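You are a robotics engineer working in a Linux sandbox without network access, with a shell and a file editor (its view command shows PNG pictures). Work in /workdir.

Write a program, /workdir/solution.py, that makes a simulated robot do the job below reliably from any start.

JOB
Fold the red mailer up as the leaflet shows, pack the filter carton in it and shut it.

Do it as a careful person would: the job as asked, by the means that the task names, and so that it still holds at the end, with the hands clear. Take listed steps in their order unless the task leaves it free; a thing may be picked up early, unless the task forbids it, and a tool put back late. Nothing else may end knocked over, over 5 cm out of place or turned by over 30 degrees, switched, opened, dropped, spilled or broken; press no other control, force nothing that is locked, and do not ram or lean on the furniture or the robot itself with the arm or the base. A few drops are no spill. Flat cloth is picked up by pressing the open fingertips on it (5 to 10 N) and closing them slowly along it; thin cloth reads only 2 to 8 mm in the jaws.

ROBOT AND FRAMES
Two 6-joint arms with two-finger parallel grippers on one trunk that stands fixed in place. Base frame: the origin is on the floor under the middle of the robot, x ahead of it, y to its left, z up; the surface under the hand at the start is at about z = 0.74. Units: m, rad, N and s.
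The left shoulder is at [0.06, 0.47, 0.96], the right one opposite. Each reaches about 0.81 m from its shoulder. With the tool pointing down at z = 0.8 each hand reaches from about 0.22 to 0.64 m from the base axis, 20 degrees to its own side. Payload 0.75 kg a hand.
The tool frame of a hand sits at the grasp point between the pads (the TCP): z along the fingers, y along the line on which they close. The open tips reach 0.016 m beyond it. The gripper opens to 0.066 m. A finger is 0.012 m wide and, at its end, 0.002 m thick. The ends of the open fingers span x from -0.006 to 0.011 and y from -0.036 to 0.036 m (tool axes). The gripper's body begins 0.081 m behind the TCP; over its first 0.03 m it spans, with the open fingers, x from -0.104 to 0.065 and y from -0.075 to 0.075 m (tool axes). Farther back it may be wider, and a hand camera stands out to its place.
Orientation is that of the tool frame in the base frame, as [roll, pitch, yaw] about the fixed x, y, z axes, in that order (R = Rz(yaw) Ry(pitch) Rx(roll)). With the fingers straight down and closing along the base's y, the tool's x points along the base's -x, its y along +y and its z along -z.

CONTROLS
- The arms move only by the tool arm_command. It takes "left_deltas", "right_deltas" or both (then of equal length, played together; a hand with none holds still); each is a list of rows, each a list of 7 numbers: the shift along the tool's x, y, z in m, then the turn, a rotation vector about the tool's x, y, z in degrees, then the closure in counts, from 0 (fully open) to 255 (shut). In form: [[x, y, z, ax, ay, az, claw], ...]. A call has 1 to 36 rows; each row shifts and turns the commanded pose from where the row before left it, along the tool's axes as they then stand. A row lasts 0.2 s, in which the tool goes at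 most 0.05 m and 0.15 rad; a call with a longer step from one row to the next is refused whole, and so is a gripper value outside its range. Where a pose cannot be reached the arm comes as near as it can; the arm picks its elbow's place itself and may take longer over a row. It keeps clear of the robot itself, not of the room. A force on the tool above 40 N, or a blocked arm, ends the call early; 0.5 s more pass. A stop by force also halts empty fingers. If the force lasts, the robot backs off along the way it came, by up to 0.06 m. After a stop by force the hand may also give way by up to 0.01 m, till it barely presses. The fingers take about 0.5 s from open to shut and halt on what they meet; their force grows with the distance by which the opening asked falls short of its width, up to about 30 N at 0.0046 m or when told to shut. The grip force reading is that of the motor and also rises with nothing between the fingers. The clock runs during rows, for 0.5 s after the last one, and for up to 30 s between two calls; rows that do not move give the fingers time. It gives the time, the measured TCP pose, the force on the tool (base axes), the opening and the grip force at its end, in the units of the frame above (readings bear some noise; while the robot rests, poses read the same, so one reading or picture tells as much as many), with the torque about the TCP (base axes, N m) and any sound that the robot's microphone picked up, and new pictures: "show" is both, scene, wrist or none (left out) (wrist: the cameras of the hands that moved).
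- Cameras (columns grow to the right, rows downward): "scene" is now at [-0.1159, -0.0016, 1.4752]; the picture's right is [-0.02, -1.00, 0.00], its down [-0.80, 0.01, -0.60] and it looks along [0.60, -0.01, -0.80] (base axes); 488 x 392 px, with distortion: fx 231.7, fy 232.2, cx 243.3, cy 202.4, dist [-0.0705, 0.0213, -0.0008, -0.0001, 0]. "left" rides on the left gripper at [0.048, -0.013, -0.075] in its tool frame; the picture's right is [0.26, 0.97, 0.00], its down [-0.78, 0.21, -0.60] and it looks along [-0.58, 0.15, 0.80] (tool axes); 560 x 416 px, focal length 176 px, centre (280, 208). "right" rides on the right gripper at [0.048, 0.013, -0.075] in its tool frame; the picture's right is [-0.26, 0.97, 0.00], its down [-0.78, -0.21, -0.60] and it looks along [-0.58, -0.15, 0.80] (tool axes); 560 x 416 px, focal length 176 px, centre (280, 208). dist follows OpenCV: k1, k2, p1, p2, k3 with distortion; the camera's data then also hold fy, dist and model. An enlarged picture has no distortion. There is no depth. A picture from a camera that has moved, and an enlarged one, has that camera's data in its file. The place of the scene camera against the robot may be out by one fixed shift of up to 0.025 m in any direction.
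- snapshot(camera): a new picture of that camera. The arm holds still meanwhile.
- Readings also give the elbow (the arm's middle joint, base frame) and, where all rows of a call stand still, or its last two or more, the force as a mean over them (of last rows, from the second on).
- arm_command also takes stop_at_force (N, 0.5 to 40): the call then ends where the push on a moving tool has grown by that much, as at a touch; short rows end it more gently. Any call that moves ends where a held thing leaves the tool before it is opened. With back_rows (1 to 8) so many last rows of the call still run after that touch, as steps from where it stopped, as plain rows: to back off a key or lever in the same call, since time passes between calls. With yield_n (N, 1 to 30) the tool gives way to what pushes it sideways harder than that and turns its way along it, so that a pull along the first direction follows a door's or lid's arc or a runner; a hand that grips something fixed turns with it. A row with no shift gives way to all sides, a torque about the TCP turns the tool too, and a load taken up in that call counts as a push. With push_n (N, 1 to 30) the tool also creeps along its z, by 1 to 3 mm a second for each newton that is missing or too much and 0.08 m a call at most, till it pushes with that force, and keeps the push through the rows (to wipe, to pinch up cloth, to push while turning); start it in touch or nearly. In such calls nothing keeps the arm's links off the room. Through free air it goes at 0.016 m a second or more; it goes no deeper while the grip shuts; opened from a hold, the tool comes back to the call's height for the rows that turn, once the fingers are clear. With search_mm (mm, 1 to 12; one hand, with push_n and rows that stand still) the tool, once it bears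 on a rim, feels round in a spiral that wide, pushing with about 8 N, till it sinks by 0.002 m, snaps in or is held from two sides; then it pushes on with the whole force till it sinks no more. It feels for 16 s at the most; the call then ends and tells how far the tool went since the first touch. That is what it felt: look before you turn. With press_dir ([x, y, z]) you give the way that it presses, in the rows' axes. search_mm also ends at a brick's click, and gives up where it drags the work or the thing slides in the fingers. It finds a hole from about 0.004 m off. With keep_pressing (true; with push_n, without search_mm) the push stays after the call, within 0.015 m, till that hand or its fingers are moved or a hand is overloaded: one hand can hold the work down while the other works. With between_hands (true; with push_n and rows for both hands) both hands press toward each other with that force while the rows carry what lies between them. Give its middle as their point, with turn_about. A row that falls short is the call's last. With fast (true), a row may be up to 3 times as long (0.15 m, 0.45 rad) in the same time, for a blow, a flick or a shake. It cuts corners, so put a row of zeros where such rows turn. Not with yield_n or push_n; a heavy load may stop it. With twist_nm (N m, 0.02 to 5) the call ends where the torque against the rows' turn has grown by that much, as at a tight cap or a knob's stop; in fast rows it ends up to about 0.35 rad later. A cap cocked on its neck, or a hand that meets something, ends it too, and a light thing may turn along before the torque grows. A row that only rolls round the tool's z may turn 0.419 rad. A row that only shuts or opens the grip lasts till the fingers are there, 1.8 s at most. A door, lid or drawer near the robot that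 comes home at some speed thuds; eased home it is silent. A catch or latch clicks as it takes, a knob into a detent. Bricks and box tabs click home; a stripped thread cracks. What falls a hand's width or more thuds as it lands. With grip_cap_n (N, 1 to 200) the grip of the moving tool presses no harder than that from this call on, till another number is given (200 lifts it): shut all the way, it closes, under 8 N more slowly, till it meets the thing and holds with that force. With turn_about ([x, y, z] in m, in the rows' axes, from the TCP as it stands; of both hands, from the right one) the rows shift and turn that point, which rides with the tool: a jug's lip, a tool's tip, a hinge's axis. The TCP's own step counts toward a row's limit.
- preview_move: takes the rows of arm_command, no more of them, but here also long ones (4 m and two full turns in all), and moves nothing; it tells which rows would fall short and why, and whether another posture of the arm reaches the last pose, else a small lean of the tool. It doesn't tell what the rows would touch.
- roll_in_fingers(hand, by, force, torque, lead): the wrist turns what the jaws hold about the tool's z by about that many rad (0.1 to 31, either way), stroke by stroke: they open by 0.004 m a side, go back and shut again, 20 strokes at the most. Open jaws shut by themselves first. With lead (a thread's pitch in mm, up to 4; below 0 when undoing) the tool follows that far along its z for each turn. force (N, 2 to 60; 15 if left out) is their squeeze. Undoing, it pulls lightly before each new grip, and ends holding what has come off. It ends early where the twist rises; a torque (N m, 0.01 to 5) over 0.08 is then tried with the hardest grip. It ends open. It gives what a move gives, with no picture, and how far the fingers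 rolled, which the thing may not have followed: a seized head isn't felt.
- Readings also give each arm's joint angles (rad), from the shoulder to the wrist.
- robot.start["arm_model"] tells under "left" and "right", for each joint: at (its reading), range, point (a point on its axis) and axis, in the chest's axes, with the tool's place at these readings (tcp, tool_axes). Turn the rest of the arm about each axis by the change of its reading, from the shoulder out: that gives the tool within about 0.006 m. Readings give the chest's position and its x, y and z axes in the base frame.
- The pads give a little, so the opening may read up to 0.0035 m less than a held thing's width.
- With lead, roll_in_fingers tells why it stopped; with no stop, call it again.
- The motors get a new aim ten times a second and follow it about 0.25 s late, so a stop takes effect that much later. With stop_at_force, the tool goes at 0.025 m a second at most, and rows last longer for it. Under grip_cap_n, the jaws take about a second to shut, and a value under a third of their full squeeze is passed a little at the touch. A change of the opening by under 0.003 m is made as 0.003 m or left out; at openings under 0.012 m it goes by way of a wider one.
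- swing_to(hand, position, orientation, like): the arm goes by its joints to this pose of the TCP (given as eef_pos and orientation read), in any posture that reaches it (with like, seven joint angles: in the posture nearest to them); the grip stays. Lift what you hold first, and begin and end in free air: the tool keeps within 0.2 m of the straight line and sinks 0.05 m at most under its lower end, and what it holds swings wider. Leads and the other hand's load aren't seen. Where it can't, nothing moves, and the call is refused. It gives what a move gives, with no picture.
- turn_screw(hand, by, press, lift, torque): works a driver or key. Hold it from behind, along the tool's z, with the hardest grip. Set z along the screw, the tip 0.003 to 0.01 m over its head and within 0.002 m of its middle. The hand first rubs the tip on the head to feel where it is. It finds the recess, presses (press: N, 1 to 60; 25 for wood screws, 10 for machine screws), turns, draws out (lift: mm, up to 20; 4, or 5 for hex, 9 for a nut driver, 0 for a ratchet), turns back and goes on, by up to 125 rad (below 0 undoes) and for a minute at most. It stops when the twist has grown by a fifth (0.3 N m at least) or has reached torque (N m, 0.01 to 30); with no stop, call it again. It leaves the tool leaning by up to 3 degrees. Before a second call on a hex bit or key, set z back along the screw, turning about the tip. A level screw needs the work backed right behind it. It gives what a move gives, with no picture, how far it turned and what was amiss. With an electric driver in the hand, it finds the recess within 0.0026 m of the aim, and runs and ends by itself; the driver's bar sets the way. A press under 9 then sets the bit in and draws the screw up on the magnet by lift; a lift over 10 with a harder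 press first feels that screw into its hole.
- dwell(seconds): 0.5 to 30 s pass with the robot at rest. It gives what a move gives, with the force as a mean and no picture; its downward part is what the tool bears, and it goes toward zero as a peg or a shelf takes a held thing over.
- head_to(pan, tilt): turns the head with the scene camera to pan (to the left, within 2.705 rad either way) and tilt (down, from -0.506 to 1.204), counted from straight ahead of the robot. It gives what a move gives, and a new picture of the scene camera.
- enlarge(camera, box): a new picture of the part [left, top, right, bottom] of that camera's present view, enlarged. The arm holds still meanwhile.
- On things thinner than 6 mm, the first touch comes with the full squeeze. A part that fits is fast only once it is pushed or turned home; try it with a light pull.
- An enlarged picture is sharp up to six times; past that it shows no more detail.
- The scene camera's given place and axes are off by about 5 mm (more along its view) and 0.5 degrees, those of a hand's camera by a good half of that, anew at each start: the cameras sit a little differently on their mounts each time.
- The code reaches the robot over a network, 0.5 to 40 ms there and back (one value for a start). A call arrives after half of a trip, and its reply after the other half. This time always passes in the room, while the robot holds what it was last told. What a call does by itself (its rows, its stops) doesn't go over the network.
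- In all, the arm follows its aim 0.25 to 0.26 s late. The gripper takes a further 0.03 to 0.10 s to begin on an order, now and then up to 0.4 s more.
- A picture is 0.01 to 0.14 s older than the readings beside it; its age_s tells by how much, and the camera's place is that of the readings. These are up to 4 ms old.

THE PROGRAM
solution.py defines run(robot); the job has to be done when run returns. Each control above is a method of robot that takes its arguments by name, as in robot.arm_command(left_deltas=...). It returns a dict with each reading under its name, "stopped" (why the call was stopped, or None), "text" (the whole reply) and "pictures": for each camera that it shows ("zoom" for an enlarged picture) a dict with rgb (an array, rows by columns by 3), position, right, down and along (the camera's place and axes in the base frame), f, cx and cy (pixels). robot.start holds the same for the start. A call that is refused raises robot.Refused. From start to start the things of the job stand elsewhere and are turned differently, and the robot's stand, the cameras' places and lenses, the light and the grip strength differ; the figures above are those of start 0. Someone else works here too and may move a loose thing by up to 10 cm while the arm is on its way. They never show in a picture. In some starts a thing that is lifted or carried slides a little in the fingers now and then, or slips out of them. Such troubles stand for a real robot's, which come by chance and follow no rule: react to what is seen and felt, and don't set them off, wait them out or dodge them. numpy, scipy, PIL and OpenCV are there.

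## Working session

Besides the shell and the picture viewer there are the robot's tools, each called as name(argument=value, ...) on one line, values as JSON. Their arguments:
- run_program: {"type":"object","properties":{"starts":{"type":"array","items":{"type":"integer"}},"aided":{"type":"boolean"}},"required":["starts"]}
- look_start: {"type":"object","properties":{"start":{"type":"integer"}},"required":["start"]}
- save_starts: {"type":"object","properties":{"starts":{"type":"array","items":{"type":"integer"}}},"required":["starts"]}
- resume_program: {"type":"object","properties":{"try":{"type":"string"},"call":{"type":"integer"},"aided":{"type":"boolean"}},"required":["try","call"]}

Start 0 reads:
time_s: 0.0
left_eef_pos: [0.3458, 0.0747, 1.0341]
left_orientation: [3.13, -0.01, 3.14]
left_force: [0.3, 0.3, -0.2]
left_wrist_torque: [-0.02, -0.02, 0.01]
left_width: 0.066
left_gripper_force: 0.0
left_joint angles: [0.944, 0.487, 0.0, 0.962, 0.002, 1.709, 0.942]
left_elbow: [0.1731, 0.3139, 1.1969]
right_eef_pos: [0.3928, -0.3441, 1.0121]
right_orientation: [-3.138, -0.009, -3.14]
right_force: [-0.7, 1.0, -0.1]
right_wrist_torque: [0.0, 0.03, -0.02]
right_width: 0.066
right_gripper_force: 0.0
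right_joint angles: [0.361, 0.007, 0.0, 1.724, 0.0, 1.421, 0.36]
right_elbow: [0.118, -0.4481, 1.26]
chest position: [0.0001, -0.0, 0.9597]
chest axes: [[1.0, 0.0, 0.0], [0.0, 1.0, 0.0], [0.0, 0.0, 1.0]]
head pan, tilt: [-0.017, 0.927]
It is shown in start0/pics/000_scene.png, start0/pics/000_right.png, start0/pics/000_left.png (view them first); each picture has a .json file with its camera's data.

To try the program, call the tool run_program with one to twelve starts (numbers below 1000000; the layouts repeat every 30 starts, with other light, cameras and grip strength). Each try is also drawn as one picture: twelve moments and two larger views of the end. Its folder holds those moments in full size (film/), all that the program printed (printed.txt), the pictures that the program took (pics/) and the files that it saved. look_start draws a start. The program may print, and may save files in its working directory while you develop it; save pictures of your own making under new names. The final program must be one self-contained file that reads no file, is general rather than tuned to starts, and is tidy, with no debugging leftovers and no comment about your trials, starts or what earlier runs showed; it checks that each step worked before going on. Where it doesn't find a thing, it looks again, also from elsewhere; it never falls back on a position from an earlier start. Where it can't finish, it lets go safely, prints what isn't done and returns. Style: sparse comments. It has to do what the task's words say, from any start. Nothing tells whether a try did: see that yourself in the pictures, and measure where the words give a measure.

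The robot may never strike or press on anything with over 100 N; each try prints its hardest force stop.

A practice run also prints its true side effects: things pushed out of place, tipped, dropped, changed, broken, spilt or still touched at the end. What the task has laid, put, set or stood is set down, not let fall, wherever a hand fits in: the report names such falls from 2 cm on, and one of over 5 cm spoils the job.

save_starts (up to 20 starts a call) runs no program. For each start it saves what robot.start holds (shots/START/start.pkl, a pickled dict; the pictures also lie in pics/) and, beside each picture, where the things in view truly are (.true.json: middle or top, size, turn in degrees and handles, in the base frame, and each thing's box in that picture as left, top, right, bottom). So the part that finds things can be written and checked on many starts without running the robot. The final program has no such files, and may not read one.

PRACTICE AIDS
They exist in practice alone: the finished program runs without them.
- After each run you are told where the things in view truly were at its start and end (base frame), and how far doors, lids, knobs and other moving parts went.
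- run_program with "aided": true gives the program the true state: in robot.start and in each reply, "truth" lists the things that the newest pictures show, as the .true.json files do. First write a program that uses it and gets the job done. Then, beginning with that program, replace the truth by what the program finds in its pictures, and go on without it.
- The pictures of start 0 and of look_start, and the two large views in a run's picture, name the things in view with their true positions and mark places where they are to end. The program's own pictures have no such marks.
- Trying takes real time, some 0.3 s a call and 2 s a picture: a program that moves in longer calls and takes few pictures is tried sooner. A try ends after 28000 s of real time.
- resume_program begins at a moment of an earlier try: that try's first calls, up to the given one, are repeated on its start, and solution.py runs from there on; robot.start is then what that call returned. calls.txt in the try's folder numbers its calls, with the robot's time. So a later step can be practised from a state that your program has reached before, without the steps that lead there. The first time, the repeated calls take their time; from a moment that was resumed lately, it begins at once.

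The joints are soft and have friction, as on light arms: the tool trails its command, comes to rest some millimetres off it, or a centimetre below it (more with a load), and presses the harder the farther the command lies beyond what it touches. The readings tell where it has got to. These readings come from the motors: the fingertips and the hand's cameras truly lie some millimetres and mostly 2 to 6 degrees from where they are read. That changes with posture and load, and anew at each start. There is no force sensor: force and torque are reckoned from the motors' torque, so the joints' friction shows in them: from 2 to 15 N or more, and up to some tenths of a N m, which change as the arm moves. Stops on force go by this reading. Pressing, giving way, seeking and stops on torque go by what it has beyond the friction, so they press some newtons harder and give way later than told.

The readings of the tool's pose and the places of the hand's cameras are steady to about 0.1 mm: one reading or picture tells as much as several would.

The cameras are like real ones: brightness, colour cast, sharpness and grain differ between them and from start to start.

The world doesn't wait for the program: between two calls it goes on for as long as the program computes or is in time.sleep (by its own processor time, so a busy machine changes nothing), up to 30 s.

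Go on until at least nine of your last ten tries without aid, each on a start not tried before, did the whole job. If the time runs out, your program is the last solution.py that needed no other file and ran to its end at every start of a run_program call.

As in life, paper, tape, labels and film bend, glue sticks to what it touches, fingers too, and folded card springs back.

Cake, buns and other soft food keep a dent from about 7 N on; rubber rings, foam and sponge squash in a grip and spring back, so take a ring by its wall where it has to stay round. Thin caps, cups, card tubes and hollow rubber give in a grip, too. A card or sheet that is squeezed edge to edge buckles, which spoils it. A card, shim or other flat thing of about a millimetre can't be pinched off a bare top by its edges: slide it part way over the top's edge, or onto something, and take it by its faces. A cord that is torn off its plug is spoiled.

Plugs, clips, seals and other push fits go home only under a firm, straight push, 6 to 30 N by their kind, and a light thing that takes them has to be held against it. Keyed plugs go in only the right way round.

```bash
cd /workdir; ls -laR . | head -50; cat start0/pics/*.json; nproc; free -g; python3 -c "import numpy, scipy, cv2, PIL; print(numpy.__version__, scipy.__version__, cv2.__version__, PIL.__version__)"
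```

```text
.:
total 16
drwxr-xr-x  4 agent agent 4096 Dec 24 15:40 .
drwxr-xr-x 22 root  root  4096 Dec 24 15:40 ..
drwxr-xr-x  2 agent agent 4096 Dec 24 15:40 pics
drwxr-xr-x  3 agent agent 4096 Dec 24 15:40 start0

./pics:
total 8
drwxr-xr-x 2 agent agent 4096 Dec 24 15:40 .
drwxr-xr-x 4 agent agent 4096 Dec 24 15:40 ..

./start0:
total 12
drwxr-xr-x 3 agent agent 4096 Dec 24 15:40 .
drwxr-xr-x 4 agent agent 4096 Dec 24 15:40 ..
drwxr-xr-x 2 agent agent 4096 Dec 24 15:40 pics

./start0/pics:
total 896
drwxr-xr-x 2 agent agent   4096 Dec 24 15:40 .
drwxr-xr-x 3 agent agent   4096 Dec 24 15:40 ..
-rw-r--r-- 1 agent agent    197 Jan  1  1970 000_left.json
-rw-r--r-- 1 agent agent 310311 Jan  1  1970 000_left.png
-rw-r--r-- 1 agent agent    201 Jan  1  1970 000_right.json
-rw-r--r-- 1 agent agent 304423 Jan  1  1970 000_right.png
-rw-r--r-- 1 agent agent    281 Jan  1  1970 000_scene.json
-rw-r--r-- 1 agent agent 276232 Jan  1  1970 000_scene.png
{"position": [0.2979, 0.0607, 1.109], "right": [-0.2577, 0.9662, 0.0127], "down": [0.7813, 0.2006, 0.5911], "along": [0.5686, 0.1623, -0.8065], "f": 176.2, "cx": 280.0, "cy": 208.0, "age_s": 0.018}{"position": [0.3457, -0.3313, 1.0874], "right": [0.2517, 0.9678, -0.0066], "down": [0.7816, -0.1993, 0.5911], "along": [0.5708, -0.1538, -0.8065], "f": 176.2, "cx": 280.0, "cy": 208.0, "age_s": 0.037}{"position": [-0.1159, -0.0016, 1.4752], "right": [-0.0172, -0.9999, 0.0], "down": [-0.7997, 0.0137, -0.6002], "along": [0.6001, -0.0103, -0.7999], "f": 231.7, "cx": 243.3, "cy": 202.4, "fy": 232.2, "dist": [-0.0705, 0.0213, -0.0008, -0.0001, 0], "model": "radial", "age_s": 0.046}2
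               total        used        free      shared  buff/cache   available
Mem:               3           0           3           0           0           3
Swap:              0           0           0
2.3.5 1.16.1 4.12.0 12.3.0
```

View /workdir/start0/pics/000_scene.png

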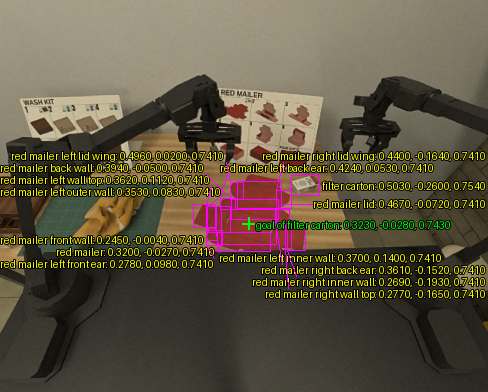

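View /workdir/start0/pics/000_right.png

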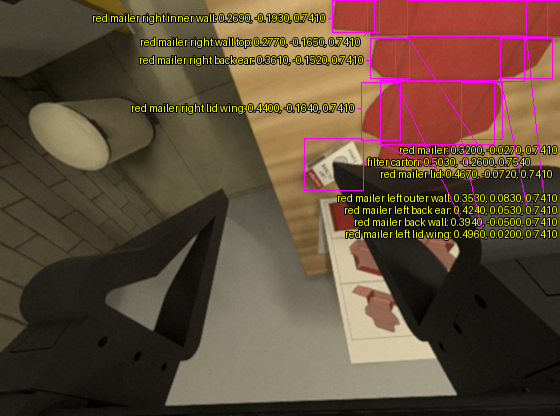

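View /workdir/start0/pics/000_left.png

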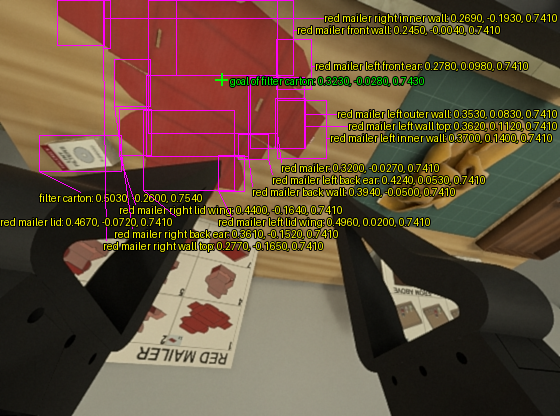

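save_starts(starts=[0,1,2,3,4,5,6,7,8,9,10,11,12,13,14,15,16,17,18,19])

```text
shots/0: start.pkl, pics/000_scene.true.json, pics/000_right.true.json, pics/000_left.true.json
shots/1: start.pkl, pics/000_scene.true.json, pics/000_right.true.json, pics/000_left.true.json
shots/2: start.pkl, pics/000_scene.true.json, pics/000_right.true.json, pics/000_left.true.json
shots/3: start.pkl, pics/000_scene.true.json, pics/000_right.true.json, pics/000_left.true.json
shots/4: start.pkl, pics/000_scene.true.json, pics/000_right.true.json, pics/000_left.true.json
shots/5: start.pkl, pics/000_scene.true.json, pics/000_right.true.json, pics/000_left.true.json
shots/6: start.pkl, pics/000_scene.true.json, pics/000_right.true.json, pics/000_left.true.json
shots/7: start.pkl, pics/000_scene.true.json, pics/000_right.true.json, pics/000_left.true.json
shots/8: start.pkl, pics/000_scene.true.json, pics/000_right.true.json, pics/000_left.true.json
shots/9: start.pkl, pics/000_scene.true.json, pics/000_right.true.json, pics/000_left.true.json
shots/10: start.pkl, pics/000_scene.true.json, pics/000_right.true.json, pics/000_left.true.json
shots/11: start.pkl, pics/000_scene.true.json, pics/000_right.true.json, pics/000_left.true.json
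shots/12: start.pkl, pics/000_scene.true.json, pics/000_right.true.json, pics/000_left.true.json
shots/13: start.pkl, pics/000_scene.true.json, pics/000_right.true.json, pics/000_left.true.json
shots/14: start.pkl, pics/000_scene.true.json, pics/000_right.true.json, pics/000_left.true.json
shots/15: start.pkl, pics/000_scene.true.json, pics/000_right.true.json, pics/000_left.true.json
shots/16: start.pkl, pics/000_scene.true.json, pics/000_right.true.json, pics/000_left.true.json
shots/17: start.pkl, pics/000_scene.true.json, pics/000_right.true.json, pics/000_left.true.json
shots/18: start.pkl, pics/000_scene.true.json, pics/000_right.true.json, pics/000_left.true.json
shots/19: start.pkl, pics/000_scene.true.json, pics/000_right.true.json, pics/000_left.true.json
```

save_starts(starts=[20,21,22,23,24,25,26,27,28,29])

```text
shots/20: start.pkl, pics/000_scene.true.json, pics/000_right.true.json, pics/000_left.true.json
shots/21: start.pkl, pics/000_scene.true.json, pics/000_right.true.json, pics/000_left.true.json
shots/22: start.pkl, pics/000_scene.true.json, pics/000_right.true.json, pics/000_left.true.json
shots/23: start.pkl, pics/000_scene.true.json, pics/000_right.true.json, pics/000_left.true.json
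shots/24: start.pkl, pics/000_scene.true.json, pics/000_right.true.json, pics/000_left.true.json
shots/25: start.pkl, pics/000_scene.true.json, pics/000_right.true.json, pics/000_left.true.json
shots/26: start.pkl, pics/000_scene.true.json, pics/000_right.true.json, pics/000_left.true.json
shots/27: start.pkl, pics/000_scene.true.json, pics/000_right.true.json, pics/000_left.true.json
shots/28: start.pkl, pics/000_scene.true.json, pics/000_right.true.json, pics/000_left.true.json
shots/29: start.pkl, pics/000_scene.true.json, pics/000_right.true.json, pics/000_left.true.json
```

```bash
cd /workdir; ls shots/0/pics; python3 -c "
import json
d=json.load(open('shots/0/pics/000_scene.true.json'))
print(type(d))
for t in (d if isinstance(d,list) else d.items()): print(t)
"; python3 -c "
import pickle
d=pickle.load(open('shots/0/start.pkl','rb'))
for k,v in d.items():
    if k=='pictures':
        for c,p in v.items(): print(c,{a:(b if a!='rgb' else b.shape) for a,b in p.items()})
    elif k!='text': print(k,v)
"
```

```text
000_left.json
000_left.png
000_left.true.json
000_right.json
000_right.png
000_right.true.json
000_scene.json
000_scene.png
000_scene.true.json
<class 'dict'>
('time_s', 0.0)
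('things', [{'name': 'red mailer', 'centre': [0.32, -0.027, 0.741], 'size': [0.176, 0.103, 0.003], 'yaw': -107.0, 'tilt': 0, 'foot_top_z': [0.74, 0.743], 'box': [221, 209, 276, 244]}, {'name': 'filter carton', 'centre': [0.503, -0.26, 0.754], 'size': [0.05, 0.1, 0.028], 'yaw': -161.0, 'tilt': 0, 'foot_top_z': [0.74, 0.768], 'box': [291, 175, 319, 195]}, {'name': 'red mailer inside', 'top': [0.323, -0.028, 0.743], 'size': [0.132, 0.076], 'yaw': -107.0}, {'name': 'red mailer left outer wall', 'centre': [0.353, 0.083, 0.741], 'moves': 'turns', 'axis': [0.96, -0.29, 0.0], 'pivot': [0.345, 0.058, 0.741], 'now': -0.0, 'shut_open': [90.0, 0.0], 'box': [207, 206, 230, 232]}, {'name': 'red mailer left wall top', 'centre': [0.362, 0.112, 0.741], 'moves': 'turns', 'axis': [0.96, -0.29, 0.0], 'pivot': [0.361, 0.108, 0.741], 'now': -0.0, 'shut_open': [90.0, 0.0], 'box': [206, 206, 216, 228]}, {'name': 'red mailer left inner wall', 'centre': [0.37, 0.14, 0.741], 'handles': [[0.376, 0.157, 0.741]], 'moves': 'turns', 'axis': [0.96, -0.29, 0.0], 'pivot': [0.363, 0.115, 0.741], 'now': -0.0, 'shut_open': [90.0, 0.0], 'box': [193, 204, 215, 227]}, {'name': 'red mailer left front ear', 'centre': [0.278, 0.098, 0.741], 'handles': [[0.286, 0.114, 0.741]], 'moves': 'turns', 'axis': [0.96, -0.29, 0.0], 'pivot': [0.269, 0.078, 0.741], 'now': -0.0, 'shut_open': [90.0, 0.0], 'box': [206, 230, 222, 245]}, {'name': 'red mailer left back ear', 'centre': [0.424, 0.053, 0.741], 'handles': [[0.426, 0.071, 0.741]], 'moves': 'turns', 'axis': [0.96, -0.29, 0.0], 'pivot': [0.42, 0.031, 0.741], 'now': 0.0, 'shut_open': [90.0, 0.0], 'box': [220, 198, 235, 209]}, {'name': 'red mailer front wall', 'centre': [0.245, -0.004, 0.741], 'moves': 'turns', 'axis': [0.29, 0.96, 0.0], 'pivot': [0.27, -0.012, 0.741], 'now':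 0.0, 'shut_open': [90.0, 0.0], 'box': [217, 232, 270, 251]}, {'name': 'red mailer back wall', 'centre': [0.394, -0.05, 0.741], 'moves': 'turns', 'axis': [-0.29, -0.96, 0.0], 'pivot': [0.369, -0.042, 0.741], 'now': -0.0, 'shut_open': [90.0, 0.0], 'box': [231, 199, 278, 219]}, {'name': 'red mailer right lid wing', 'centre': [0.44, -0.164, 0.741], 'handles': [[0.445, -0.183, 0.741]], 'moves': 'turns', 'axis': [-0.96, 0.29, 0.0], 'pivot': [0.443, -0.145, 0.741], 'now': 0.0, 'shut_open': [90.0, 0.0], 'box': [276, 190, 291, 208]}, {'name': 'red mailer left lid wing', 'centre': [0.496, 0.02, 0.741], 'handles': [[0.511, 0.033, 0.741]], 'moves': 'turns', 'axis': [0.96, -0.29, 0.0], 'pivot': [0.488, 0.002, 0.741], 'now': 0.0, 'shut_open': [90.0, 0.0], 'box': [230, 182, 243, 199]}, {'name': 'red mailer right back ear', 'centre': [0.361, -0.152, 0.741], 'handles': [[0.353, -0.167, 0.741]], 'moves': 'turns', 'axis': [-0.96, 0.29, 0.0], 'pivot': [0.37, -0.131, 0.741], 'now': 0.0, 'shut_open': [90.0, 0.0], 'box': [275, 209, 289, 222]}, {'name': 'red mailer right inner wall', 'centre': [0.269, -0.193, 0.741], 'handles': [[0.263, -0.21, 0.741]], 'moves': 'turns', 'axis': [-0.96, 0.29, 0.0], 'pivot': [0.276, -0.168, 0.741], 'now': -0.0, 'shut_open': [90.0, 0.0], 'box': [287, 224, 305, 250]}, {'name': 'red mailer right wall top', 'centre': [0.277, -0.165, 0.741], 'moves': 'turns', 'axis': [-0.96, 0.29, 0.0], 'pivot': [0.278, -0.162, 0.741], 'now': -0.0, 'shut_open': [90.0, 0.0], 'box': [285, 223, 291, 248]}, {'name': 'red mailer lid', 'centre': [0.467, -0.072, 0.741], 'moves': 'turns', 'axis': [-0.29, -0.96, 0.0], 'pivot': [0.419, -0.057, 0.741], 'now': -0.0, 'shut_open': [90.0, 0.0], 'box': [237, 181, 281, 208]}])
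stopped None
time_s 0.0
left_eef_pos [0.3458, 0.0747, 1.0341]
left_orientation [3.13, -0.01, 3.14]
left_force [0.3, 0.3, -0.2]
left_wrist_torque [-0.02, -0.02, 0.01]
left_width 0.066
left_gripper_force 0.0
left_joint angles [0.944, 0.487, 0.0, 0.962, 0.002, 1.709, 0.942]
left_elbow [0.1731, 0.3139, 1.1969]
right_eef_pos [0.3928, -0.3441, 1.0121]
right_orientation [-3.138, -0.009, -3.14]
right_force [-0.7, 1.0, -0.1]
right_wrist_torque [0.0, 0.03, -0.02]
right_width 0.066
right_gripper_force 0.0
right_joint angles [0.361, 0.007, 0.0, 1.724, 0.0, 1.421, 0.36]
right_elbow [0.118, -0.4481, 1.26]
chest position [0.0001, -0.0, 0.9597]
chest axes [[1.0, 0.0, 0.0], [0.0, 1.0, 0.0], [0.0, 0.0, 1.0]]
head pan, tilt [-0.017, 0.927]
scene {'position': array([-0.1159, -0.0016,  1.4752]), 'right': array([-0.0172, -0.9999,  0.    ]), 'down': array([-0.7997,  0.0137, -0.6002]), 'along': array([ 0.6001, -0.0103, -0.7999]), 'f': 231.7, 'cx': 243.3, 'cy': 202.4, 'fy': 232.2, 'dist': array([-0.0705,  0.0213, -0.0008, -0.0001,  0.    ]), 'model': 'radial', 'age_s': 0.046, 'rgb': (392, 488, 3)}
right {'position': array([ 0.3457, -0.3313,  1.0874]), 'right': array([ 0.2517,  0.9678, -0.0066]), 'down': array([ 0.7816, -0.1993,  0.5911]), 'along': array([ 0.5708, -0.1538, -0.8065]), 'f': 176.2, 'cx': 280.0, 'cy': 208.0, 'age_s': 0.037, 'rgb': (416, 560, 3)}
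left {'position': array([0.2979, 0.0607, 1.109 ]), 'right': array([-0.2577,  0.9662,  0.0127]), 'down': array([0.7813, 0.2006, 0.5911]), 'along': array([ 0.5686,  0.1623, -0.8065]), 'f': 176.2, 'cx': 280.0, 'cy': 208.0, 'age_s': 0.018, 'rgb': (416, 560, 3)}
arm_model {'left': {'at': [0.9444, 0.4873, 0.0, 0.9615, 0.00175, 1.7085, 0.94283], 'range': [[-3.05433, 3.05433], [-1.81514, 1.22173], [0.0, 0.0], [0.03491, 3.10669], [-3.05433, 3.05433], [-1.8326, 2.19911], [-3.05433, 3.05433]], 'point': [[0.06, 0.47, -0.048], [0.06, 0.47, 0.0], [0.06, 0.47, 0.0], [0.1732, 0.3136, 0.2372], [0.2895, 0.1527, 0.2616], [0.3477, 0.0723, 0.2737], [0.3466, 0.0735, 0.169]], 'axis': [[0.0, 0.0, -1.0], [0.8102, 0.5862, 0.0], [0.0, 0.0, 0.0], [0.8102, 0.5862, 0.0], [-0.5818, 0.8041, -0.1218], [0.8103, 0.586, -0.0018], [0.0106, -0.0116, 0.9999]], 'slides': [False, False, False, False, False, False, False], 'tcp': [0.3457, 0.0746, 0.074], 'tool_axes': [[-1.0, 0.001, 0.0098], [0.0011, 0.9999, 0.0116], [-0.0098, 0.0116, -0.9999]]}, 'right': {'at': [0.36198, 0.00716, 0.0, 1.72386, 0.0, 1.42017, 0.35936], 'range': [[-3.05433, 3.05433], [-1.81514, 1.22173], [0.0, 0.0], [0.03491, 3.10669], [-3.05433, 3.05433], [-1.8326, 2.19911], [-3.05433, 3.05433]], 'point': [[0.06, -0.47, -0.0481], [0.06, -0.47, 0.0], [0.06, -0.47, 0.0], [0.1177, -0.4482, 0.2996], [0.3023, -0.3782, 0.2676], [0.3947, -0.3433, 0.2517], [0.3937, -0.3436, 0.1469]], 'axis': [[0.0, 0.0, 1.0], [-0.3541, 0.9352, 0.0], [0.0, 0.0, 0.0], [-0.3541, 0.9352, 0.0], [0.9232, 0.3496, -0.1596], [-0.3541, 0.9352, 0.0], [-0.009, -0.0034, -1.0]], 'slides': [False, False, False, False, False, False, False], 'tcp': [0.3929, -0.344, 0.052], 'tool_axes': [[-1.0, -0.0018, 0.0082], [-0.0019, 1.0, -0.0034], [-0.0082, -0.0034, -1.0]]}}
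```

```bash
cd /workdir; python3 -c "
import json
for s in range(30):
    d=json.load(open(f'shots/{s}/pics/000_scene.true.json'))
    T={t['name']:t for t in d['things']}
    m=T['red mailer'];c=T.get('filter carton',{})
    print(s,m['centre'],m['size'],m['yaw'],'|',c.get('centre'),c.get('size'),c.get('yaw'),'|',T['red mailer inside']['size'],len(T), [n for n in T if 'red mailer' not in n and n!='filter carton'])
"
python3 -c "
from PIL import Image
W=Image.new('RGB',(488*4,260*4))
for i in range(16):
    W.paste(Image.open(f'shots/{i}/pics/000_scene.png').crop((0,50,488,310)),(488*(i%4),260*(i//4)))
W.save('pics/m.png')
"
```

```text
0 [0.32, -0.027, 0.741] [0.176, 0.103, 0.003] -107.0 | [0.503, -0.26, 0.754] [0.05, 0.1, 0.028] -161.0 | [0.132, 0.076] 16 []
1 [0.376, 0.095, 0.741] [0.176, 0.103, 0.003] 138.0 | [0.298, -0.257, 0.754] [0.05, 0.1, 0.028] 150.0 | [0.132, 0.076] 16 []
2 [0.416, -0.071, 0.741] [0.176, 0.103, 0.003] -38.0 | [0.428, -0.268, 0.754] [0.05, 0.1, 0.028] 60.0 | [0.132, 0.076] 16 []
3 [0.337, 0.02, 0.741] [0.176, 0.103, 0.003] -112.0 | [0.383, -0.232, 0.754] [0.05, 0.1, 0.028] -70.0 | [0.132, 0.076] 16 []
4 [0.347, 0.029, 0.741] [0.176, 0.103, 0.003] -82.0 | [0.44, -0.258, 0.754] [0.05, 0.1, 0.028] 113.0 | [0.132, 0.076] 16 []
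5 [0.376, -0.019, 0.741] [0.176, 0.103, 0.003] -75.0 | [0.416, -0.303, 0.754] [0.05, 0.1, 0.028] -129.0 | [0.132, 0.076] 16 []
6 [0.428, -0.032, 0.741] [0.176, 0.103, 0.003] -26.0 | [0.343, -0.255, 0.754] [0.05, 0.1, 0.028] 91.0 | [0.132, 0.076] 16 []
7 [0.309, -0.033, 0.741] [0.176, 0.103, 0.003] -100.0 | [0.472, -0.268, 0.754] [0.05, 0.1, 0.028] -114.0 | [0.132, 0.076] 16 []
8 [0.337, 0.039, 0.741] [0.176, 0.103, 0.003] -110.0 | [0.409, -0.227, 0.754] [0.05, 0.1, 0.028] 76.0 | [0.132, 0.076] 16 []
9 [0.4, -0.072, 0.741] [0.176, 0.103, 0.003] 54.0 | [0.502, -0.257, 0.754] [0.05, 0.1, 0.028] 96.0 | [0.132, 0.076] 16 []
10 [0.38, 0.038, 0.741] [0.176, 0.103, 0.003] -65.0 | [0.49, -0.276, 0.754] [0.05, 0.1, 0.028] -47.0 | [0.132, 0.076] 16 []
11 [0.344, -0.007, 0.741] [0.176, 0.103, 0.003] -95.0 | [0.462, -0.269, 0.754] [0.05, 0.1, 0.028] 82.0 | [0.132, 0.076] 16 []
12 [0.387, -0.052, 0.741] [0.176, 0.103, 0.003] -101.0 | [0.524, -0.291, 0.754] [0.05, 0.1, 0.028] 148.0 | [0.132, 0.076] 16 []
13 [0.401, -0.014, 0.741] [0.176, 0.103, 0.003] 135.0 | [0.397, -0.32, 0.754] [0.05, 0.1, 0.028] 63.0 | [0.132, 0.076] 16 []
14 [0.335, -0.039, 0.741] [0.176, 0.103, 0.003] -98.0 | [0.474, -0.262, 0.754] [0.05, 0.1, 0.028] 90.0 | [0.132, 0.076] 16 []
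15 [0.34, -0.021, 0.741] [0.176, 0.103, 0.003] -110.0 | [0.438, -0.249, 0.754] [0.05, 0.1, 0.028] -47.0 | [0.132, 0.076] 16 []
16 [0.411, -0.02, 0.741] [0.176, 0.103, 0.003] -26.0 | [0.45, -0.255, 0.754] [0.05, 0.1, 0.028] 43.0 | [0.132, 0.076] 16 []
17 [0.332, -0.039, 0.741] [0.176, 0.103, 0.003] -86.0 | [0.472, -0.243, 0.754] [0.05, 0.1, 0.028] 105.0 | [0.132, 0.076] 16 []
18 [0.42, -0.112, 0.741] [0.176, 0.103, 0.003] -16.0 | [0.345, -0.288, 0.754] [0.05, 0.1, 0.028] 39.0 | [0.132, 0.076] 16 []
19 [0.371, -0.014, 0.741] [0.176, 0.103, 0.003] -3.0 | [0.377, -0.326, 0.754] [0.05, 0.1, 0.028] 134.0 | [0.132, 0.076] 16 []
20 [0.345, 0.039, 0.741] [0.176, 0.103, 0.003] -62.0 | [0.338, -0.258, 0.754] [0.05, 0.1, 0.028] 122.0 | [0.132, 0.076] 16 []
21 [0.325, -0.069, 0.741] [0.176, 0.103, 0.003] -21.0 | [0.437, -0.262, 0.754] [0.05, 0.1, 0.028] 25.0 | [0.132, 0.076] 16 []
22 [0.335, -0.034, 0.741] [0.176, 0.103, 0.003] -96.0 | [0.509, -0.244, 0.754] [0.05, 0.1, 0.028] 13.0 | [0.132, 0.076] 16 []
23 [0.382, -0.058, 0.741] [0.176, 0.103, 0.003] -128.0 | [0.345, -0.266, 0.754] [0.05, 0.1, 0.028] -50.0 | [0.132, 0.076] 16 []
24 [0.358, 0.003, 0.741] [0.176, 0.103, 0.003] -129.0 | [0.398, -0.262, 0.754] [0.05, 0.1, 0.028] -91.0 | [0.132, 0.076] 16 []
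25 [0.428, -0.05, 0.741] [0.176, 0.103, 0.003] 38.0 | [0.335, -0.271, 0.754] [0.05, 0.1, 0.028] 117.0 | [0.132, 0.076] 16 []
26 [0.325, -0.025, 0.741] [0.176, 0.103, 0.003] -65.0 | [0.275, -0.254, 0.754] [0.05, 0.1, 0.028] 85.0 | [0.132, 0.076] 16 []
27 [0.283, -0.037, 0.741] [0.176, 0.103, 0.003] -95.0 | [0.522, -0.243, 0.754] [0.05, 0.1, 0.028] 6.0 | [0.132, 0.076] 16 []
28 [0.363, 0.016, 0.741] [0.176, 0.103, 0.003] -129.0 | [0.54, -0.277, 0.754] [0.05, 0.1, 0.028] -123.0 | [0.132, 0.076] 16 []
29 [0.345, 0.012, 0.741] [0.176, 0.103, 0.003] -97.0 | [0.407, -0.276, 0.754] [0.05, 0.1, 0.028] -113.0 | [0.132, 0.076] 16 []
```

View /workdir/pics/m.png

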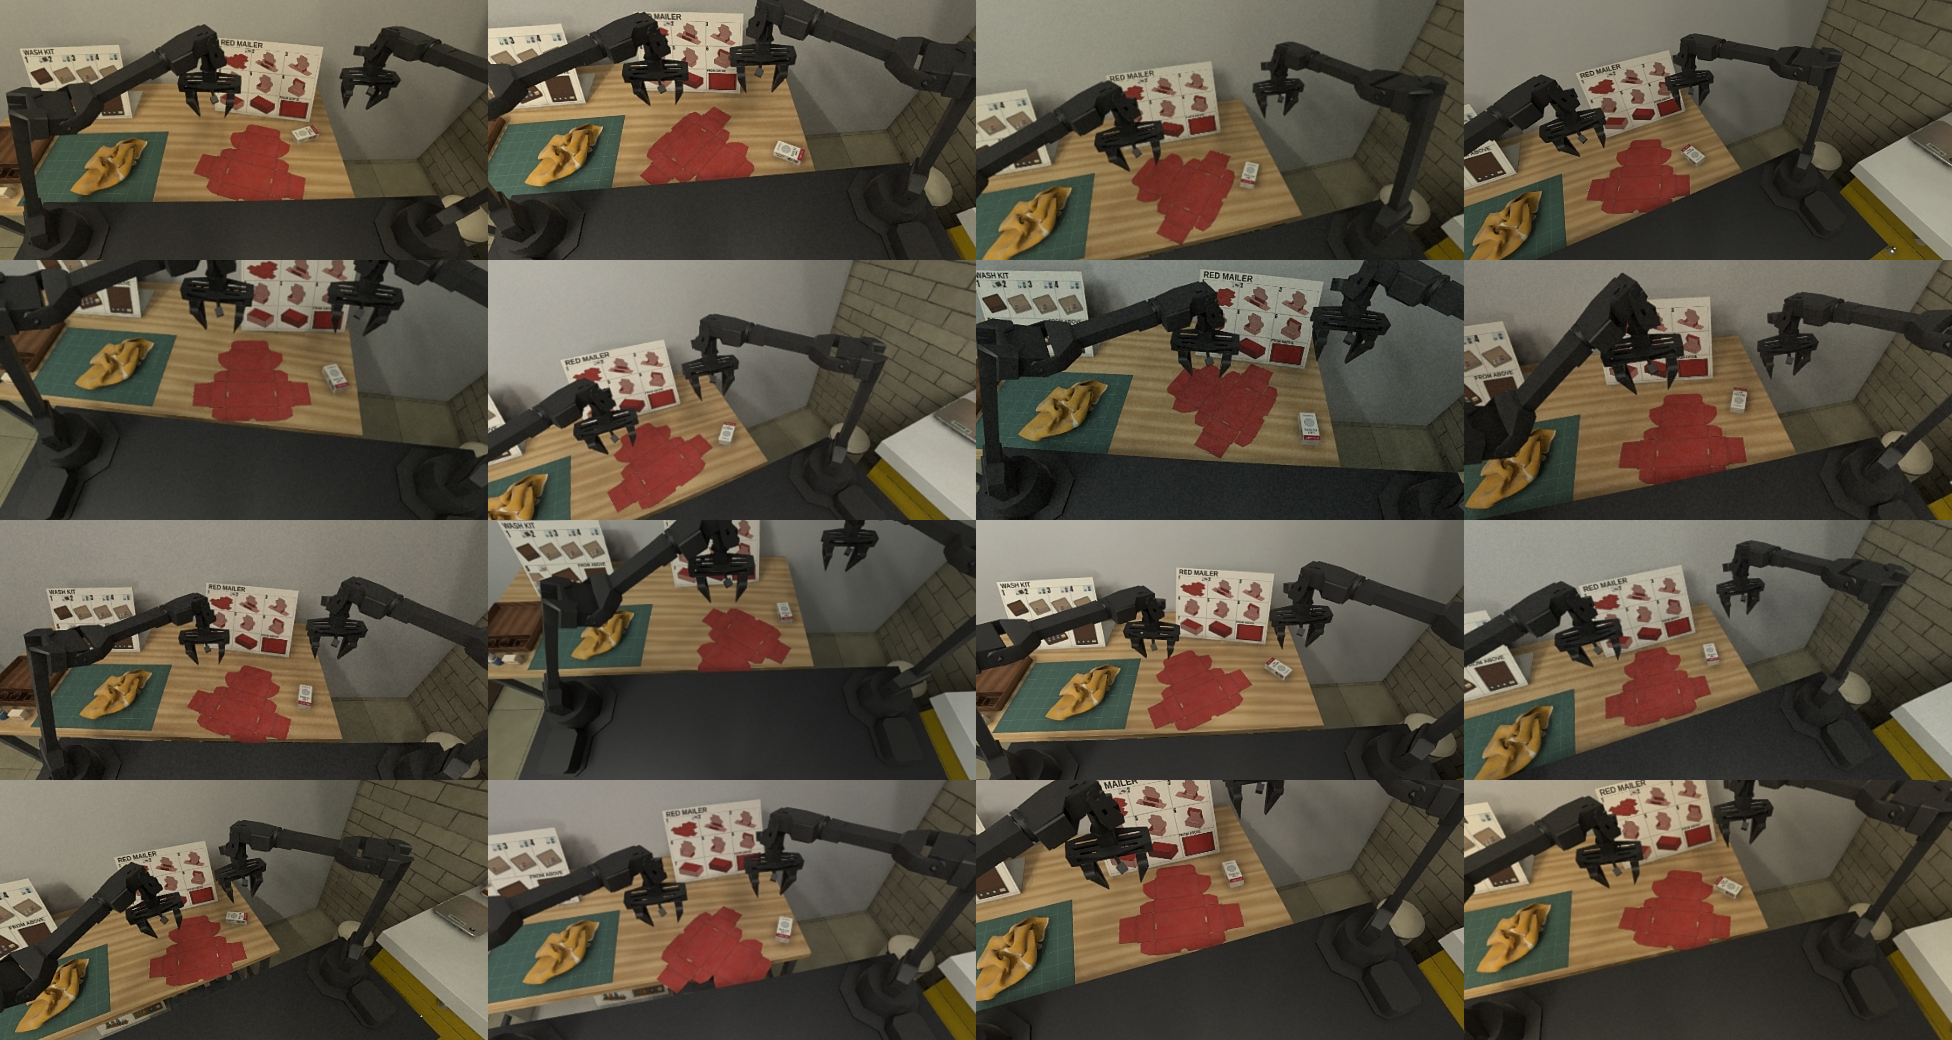

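```bash
cd /workdir; cat > solution.py <<'E'
import numpy as np
from PIL import Image
def run(robot):
    print(robot.start['text'])
    r=robot.enlarge(camera='scene',box=[195,90,305,180])
    print(r['text'])
    print({k:(v if k!='rgb' else v.shape) for k,v in r['pictures']['zoom'].items()})
    for b in ([198,100,253,145],[245,100,300,145],[198,130,253,175],[245,130,300,175]):
        r=robot.enlarge(camera='scene',box=b)
    r=robot.enlarge(camera='scene',box=[165,170,285,270])
    print([a for a in dir(robot) if not a.startswith('_')])
E
```

```text
(no output)
```

run_program(starts=[10], aided=true)

```text
start 10: the program ran to its end; ended at 0 s after 6 calls; force stops 0; side effects: none; picture: runs/003_start10/film.png
truly, at the start (base frame, m): red mailer middle [0.38, 0.038, 0.741], turned -65.0 degrees; filter carton middle [0.49, -0.276, 0.754], turned -47.0 degrees; red mailer inside top [0.383, 0.04, 0.743], turned -65.0 degrees; red mailer left back ear middle [0.403, 0.168, 0.741], turned to 0.0 degrees (shut 90.0, open 0.0); red mailer left outer wall middle [0.33, 0.142, 0.741], turned to -0.0 degrees (shut 90.0, open 0.0); red mailer left wall top middle [0.317, 0.169, 0.741], turned to -0.0 degrees (shut 90.0, open 0.0); red mailer left inner wall middle [0.305, 0.195, 0.741], turned to -0.0 degrees (shut 90.0, open 0.0); red mailer left lid wing middle [0.478, 0.192, 0.741], turned to 0.0 degrees (shut 90.0, open 0.0); red mailer back wall middle [0.45, 0.072, 0.741], turned to -0.0 degrees (shut 90.0, open 0.0); red mailer left front ear middle [0.264, 0.102, 0.741], turned to -0.0 degrees (shut 90.0, open 0.0); red mailer lid middle [0.519, 0.105, 0.741], turned to -0.0 degrees (shut 90.0, open 0.0); red mailer front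 wall middle [0.309, 0.005, 0.741], turned to 0.0 degrees (shut 90.0, open 0.0); red mailer tuck flap middle [0.585, 0.136, 0.741], turned to -0.0 degrees (shut 90.0, open 0.0); red mailer right back ear middle [0.495, -0.026, 0.741], turned to 0.0 degrees (shut 90.0, open 0.0); red mailer right lid wing middle [0.561, 0.018, 0.741], turned to 0.0 degrees (shut 90.0, open 0.0); red mailer right outer wall middle [0.429, -0.066, 0.741], turned to -0.0 degrees (shut 90.0, open 0.0)
truly, at the end (base frame, m): red mailer middle [0.38, 0.038, 0.741], turned -65.0 degrees; filter carton middle [0.49, -0.276, 0.754], turned -47.0 degrees; red mailer inside top [0.383, 0.04, 0.743], turned -65.0 degrees; red mailer left back ear middle [0.403, 0.168, 0.741], turned to 0.0 degrees (shut 90.0, open 0.0); red mailer left outer wall middle [0.33, 0.142, 0.741], turned to -0.0 degrees (shut 90.0, open 0.0); red mailer left wall top middle [0.317, 0.169, 0.741], turned to -0.0 degrees (shut 90.0, open 0.0); red mailer left inner wall middle [0.305, 0.195, 0.741], turned to -0.0 degrees (shut 90.0, open 0.0); red mailer left lid wing middle [0.478, 0.192, 0.741], turned to 0.0 degrees (shut 90.0, open 0.0); red mailer back wall middle [0.45, 0.072, 0.741], turned to -0.0 degrees (shut 90.0, open 0.0); red mailer left front ear middle [0.264, 0.102, 0.741], turned to -0.0 degrees (shut 90.0, open 0.0); red mailer lid middle [0.519, 0.105, 0.741], turned to -0.0 degrees (shut 90.0, open 0.0); red mailer front wall middle [0.309, 0.005, 0.741], turned to 0.0 degrees (shut 90.0, open 0.0); red mailer tuck flap middle [0.585, 0.136, 0.741], turned to -0.0 degrees (shut 90.0, open 0.0); red mailer right back ear middle [0.495, -0.026, 0.741], turned to 0.0 degrees (shut 90.0, open 0.0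); red mailer right lid wing middle [0.561, 0.018, 0.741], turned to 0.0 degrees (shut 90.0, open 0.0); red mailer right outer wall middle [0.429, -0.066, 0.741], turned to -0.0 degrees (shut 90.0, open 0.0)
truly, parts that move: red mailer left back ear turns from 90 (shut) to 0 (open) degrees: 0 at the start, 0 to 0 on the way, 0 at the end; red mailer left outer wall turns from 90 (shut) to 0 (open) degrees: -0 at the start, -0 to -0 on the way, -0 at the end; red mailer left wall top turns from 90 (shut) to 0 (open) degrees: -0 at the start, -0 to -0 on the way, -0 at the end; red mailer left inner wall turns from 90 (shut) to 0 (open) degrees: -0 at the start, -0 to -0 on the way, -0 at the end; red mailer left lid wing turns from 90 (shut) to 0 (open) degrees: 0 at the start, 0 to 0 on the way, 0 at the end; red mailer back wall turns from 90 (shut) to 0 (open) degrees: -0 at the start, -0 to -0 on the way, -0 at the end; red mailer left front ear turns from 90 (shut) to 0 (open) degrees: -0 at the start, -0 to -0 on the way, -0 at the end; red mailer lid turns from 90 (shut) to 0 (open) degrees: -0 at the start, -0 to -0 on the way, -0 at the end
time_s: 0.0
left_eef_pos: [0.3864, 0.1592, 0.9695]
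left_orientation: [3.134, -0.009, 3.14]
left_force: [-0.7, 1.2, 0.9]
left_wrist_torque: [-0.01, 0.01, -0.01]
left_width: 0.0661
left_gripper_force: 0.1
left_joint angles: [0.761, 0.346, 0.0, 1.403, 0.002, 1.407, 0.757]
left_elbow: [0.1739, 0.3609, 1.2219]
right_eef_pos: [0.3455, -0.2354, 1.0311]
right_orientation: [-3.136, -0.007, 3.14]
right_force: [-0.2, -0.2, -0.1]
right_wrist_torque: [-0.03, 0.04, 0.01]
right_width: 0.0661
right_gripper_force: 0.0
right_joint angles: [0.688, 0.044, 0.0, 1.614, 0.002, 1.492, 0.689]
right_elbow: [0.116, -0.424, 1.2571]
chest position: [0.0003, -0.0, 0.9598]
chest axes: [[1.0, -0.0004, 0.0], [0.0004, 1.0, 0.0], [0.0, 0.0, 1.0]]
head pan, tilt: [-0.054, 0.876]
4.25 times; it has an f, cx and cy of its own
{'position': array([-0.1121, -0.0052,  1.4799]), 'right': array([-0.0547, -0.9985,  0.    ]), 'down': array([-0.7671,  0.0421, -0.6402]), 'along': array([ 0.6392, -0.035 , -0.7682]), 'f': 973.0, 'cx': 214.5, 'cy': 486.6, 'age_s': 0.023, 'rgb': (392, 488, 3)}
['Refused', 'start']
```

```bash
cd /workdir; ls -R runs | head -40; cat runs/003_start10/calls.txt; python3 -c "
from PIL import Image
import glob
fs=sorted(glob.glob('runs/003_start10/pics/*zoom*.png'))
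print(fs)
W=Image.new('RGB',(488*3,392*2))
for i,f in enumerate([fs[1],fs[2],fs[0],fs[3],fs[4],fs[5]]):
    W.paste(Image.open(f),(488*(i%3),392*(i//3)))
W.save('pics/m.png')
"
```

```text
runs:
003_start10

runs/003_start10:
calls.txt
film
film.png
pics
printed.txt
solution.py

runs/003_start10/film:
00_0s.png
01_0s.png
02_0s.png
03_0s.png
04_0s.png
05_0s.png
06_0s.png
07_0s.png
08_0s.png
09_0s.png
10_0s.png
11_0s.png

runs/003_start10/pics:
000_left.json
000_left.png
000_right.json
000_right.png
000_scene.json
000_scene.png
001_zoom.json
001_zoom.png
002_zoom.json
002_zoom.png
003_zoom.json
003_zoom.png
004_zoom.json
004_zoom.png
1 0.1 s enlarge
2 0.1 s enlarge
3 0.1 s enlarge
4 0.2 s enlarge
5 0.2 s enlarge
6 0.3 s enlarge
['runs/003_start10/pics/001_zoom.png', 'runs/003_start10/pics/002_zoom.png', 'runs/003_start10/pics/003_zoom.png', 'runs/003_start10/pics/004_zoom.png', 'runs/003_start10/pics/005_zoom.png', 'runs/003_start10/pics/006_zoom.png']
```

View /workdir/pics/m.png

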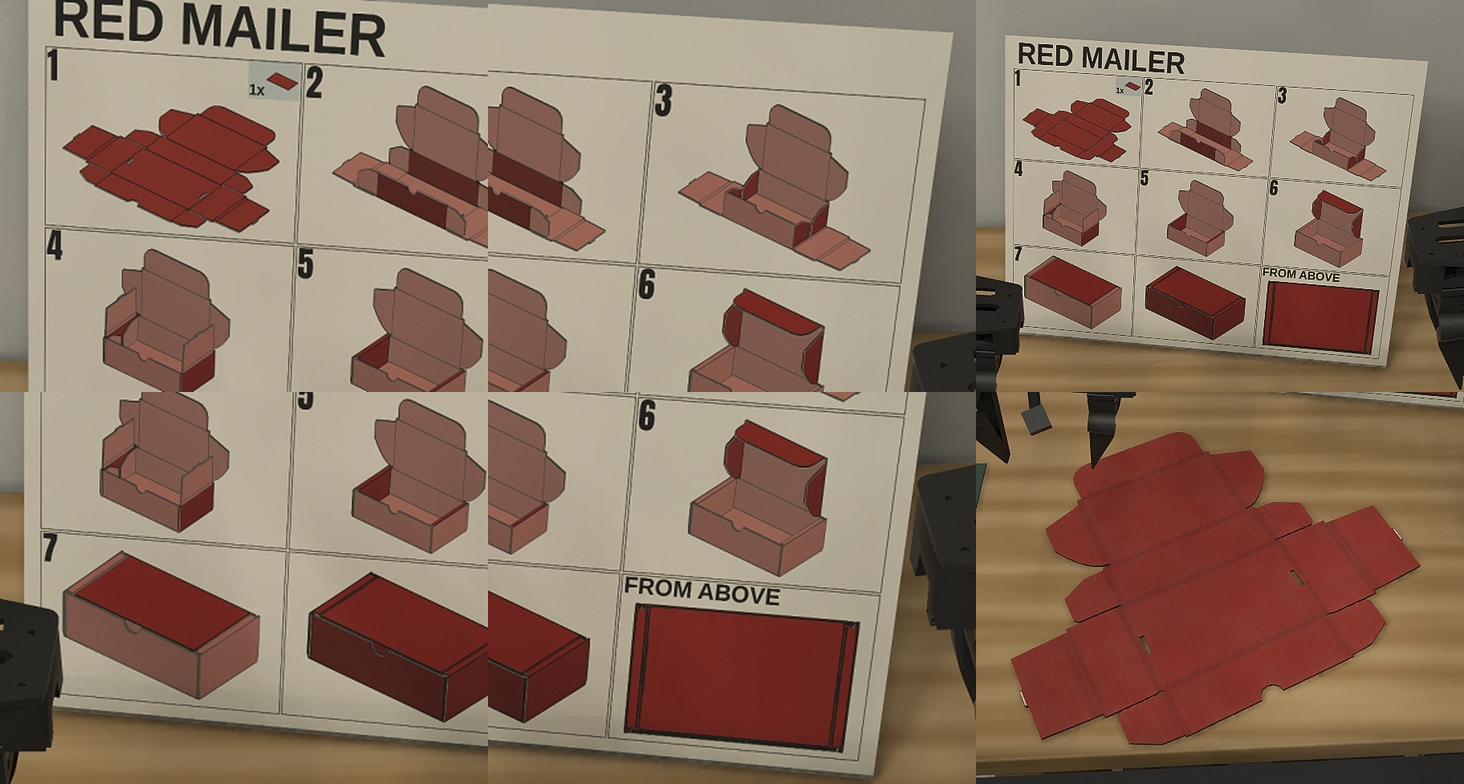

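```bash
cd /workdir; cat > geo.py <<'E'
import json,numpy as np,collections,glob
acc=collections.defaultdict(list)
for s in range(30):
    T={}
    for c in('scene','left','right'):
        for t in json.load(open(f'shots/{s}/pics/000_{c}.true.json'))['things']: T[t['name']]=t
    m=T['red mailer']; c=np.array(m['centre']); a=np.radians(m['yaw'])
    R=np.array([[np.cos(a),-np.sin(a),0],[np.sin(a),np.cos(a),0],[0,0,1]])
    for n,t in T.items():
        for k in('centre','pivot','top'):
            if k in t and 'red mailer' in n: acc[n,k].append(R.T@(np.array(t[k])-c))
        if 'handles' in t:
            for i,h in enumerate(t['handles']): acc[n,'h%d'%i].append(R.T@(np.array(h)-c))
        if 'axis' in t: acc[n,'axis'].append(R.T@np.array(t['axis'])/1000)
        if 'shut_open' in t: acc[n,'so'].append(np.array(t['shut_open'])/1000)
names=sorted({k[0] for k in acc})
for n in names:
    print(n[11:].ljust(18),' '.join(f"{k[1]}={np.round(np.mean(v,0)*1000,1)}" for k,v in acc.items() if k[0]==n), len(acc[n,'centre']))
E
python3 geo.py
```

```text
                   centre=[0. 0. 0.] 30
back wall          centre=[-0.2 78.3  0. ] pivot=[-0.1 51.5  0. ] axis=[ 1. -0.  0.] so=[90.  0.] 30
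front wall         centre=[ -0.1 -77.7   0. ] pivot=[ -0.1 -51.4   0. ] axis=[-1.  0.  0.] so=[90.  0.] 29
inside             top=[-0.1  4.   2. ] 0
left back ear      centre=[-107.3   76.7    0. ] pivot=[-85.   78.8   0. ] h0=[-124.5   72.9    0. ] axis=[0. 1. 0.] so=[90.  0.] 29
left front ear     centre=[-107.4  -76.4    0. ] pivot=[-85.  -78.6   0. ] h0=[-124.6  -72.6    0. ] axis=[0. 1. 0.] so=[90.  0.] 28
left inner wall    centre=[-1.74e+02  1.00e-01  0.00e+00] pivot=[-148.2    0.2    0. ] h0=[-192.3    0.2    0. ] axis=[0. 1. 0.] so=[90.  0.] 28
left lid wing      centre=[-96.2 155.3   0. ] pivot=[-77.  152.9   0. ] h0=[-113.   166.1    0. ] axis=[0. 1. 0.] so=[90.  0.] 23
left outer wall    centre=[-115.2    0.2    0. ] pivot=[-88.4   0.1   0. ] axis=[0. 1. 0.] so=[90.  0.] 29
left wall top      centre=[-145.     0.2    0. ] pivot=[-1.414e+02  1.000e-01  0.000e+00] axis=[0. 1. 0.] so=[90.  0.] 28
lid                centre=[-1.000e-01  1.545e+02  0.000e+00] pivot=[-1.000e-01  1.046e+02  0.000e+00] axis=[ 1. -0.  0.] so=[90.  0.] 21
right back ear     centre=[107.1  76.7   0. ] pivot=[84.8 78.8  0. ] h0=[124.3  72.9   0. ] axis=[-0. -1.  0.] so=[90.  0.] 27
right front ear    centre=[107.2 -76.5   0. ] pivot=[ 84.8 -78.7   0. ] h0=[124.3 -72.7   0. ] axis=[-0. -1.  0.] so=[90.  0.] 19
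right inner wall   centre=[1.738e+02 1.000e-01 0.000e+00] pivot=[ 1.481e+02 -1.000e-01  0.000e+00] h0=[192.1  -0.    0. ] axis=[-0. -1.  0.] so=[90.  0.] 22
right lid wing     centre=[ 95.9 155.2   0. ] pivot=[ 76.8 153.    0. ] h0=[112.7 166.1   0. ] axis=[ 0. -1.  0.] so=[90.  0.] 18
right outer wall   centre=[1.148e+02 1.000e-01 0.000e+00] pivot=[88.3  0.1  0. ] axis=[-0. -1.  0.] so=[90.  0.] 29
right wall top     centre=[ 1.448e+02 -1.000e-01  0.000e+00] pivot=[141.3  -0.2   0. ] axis=[-0. -1.  0.] so=[90.  0.] 20
tuck flap          centre=[ -0.5 227.1   0. ] pivot=[ -0.5 204.3   0. ] h0=[ -0.5 242.2   0. ] axis=[1. 0. 0.] so=[90.  0.] 10
```

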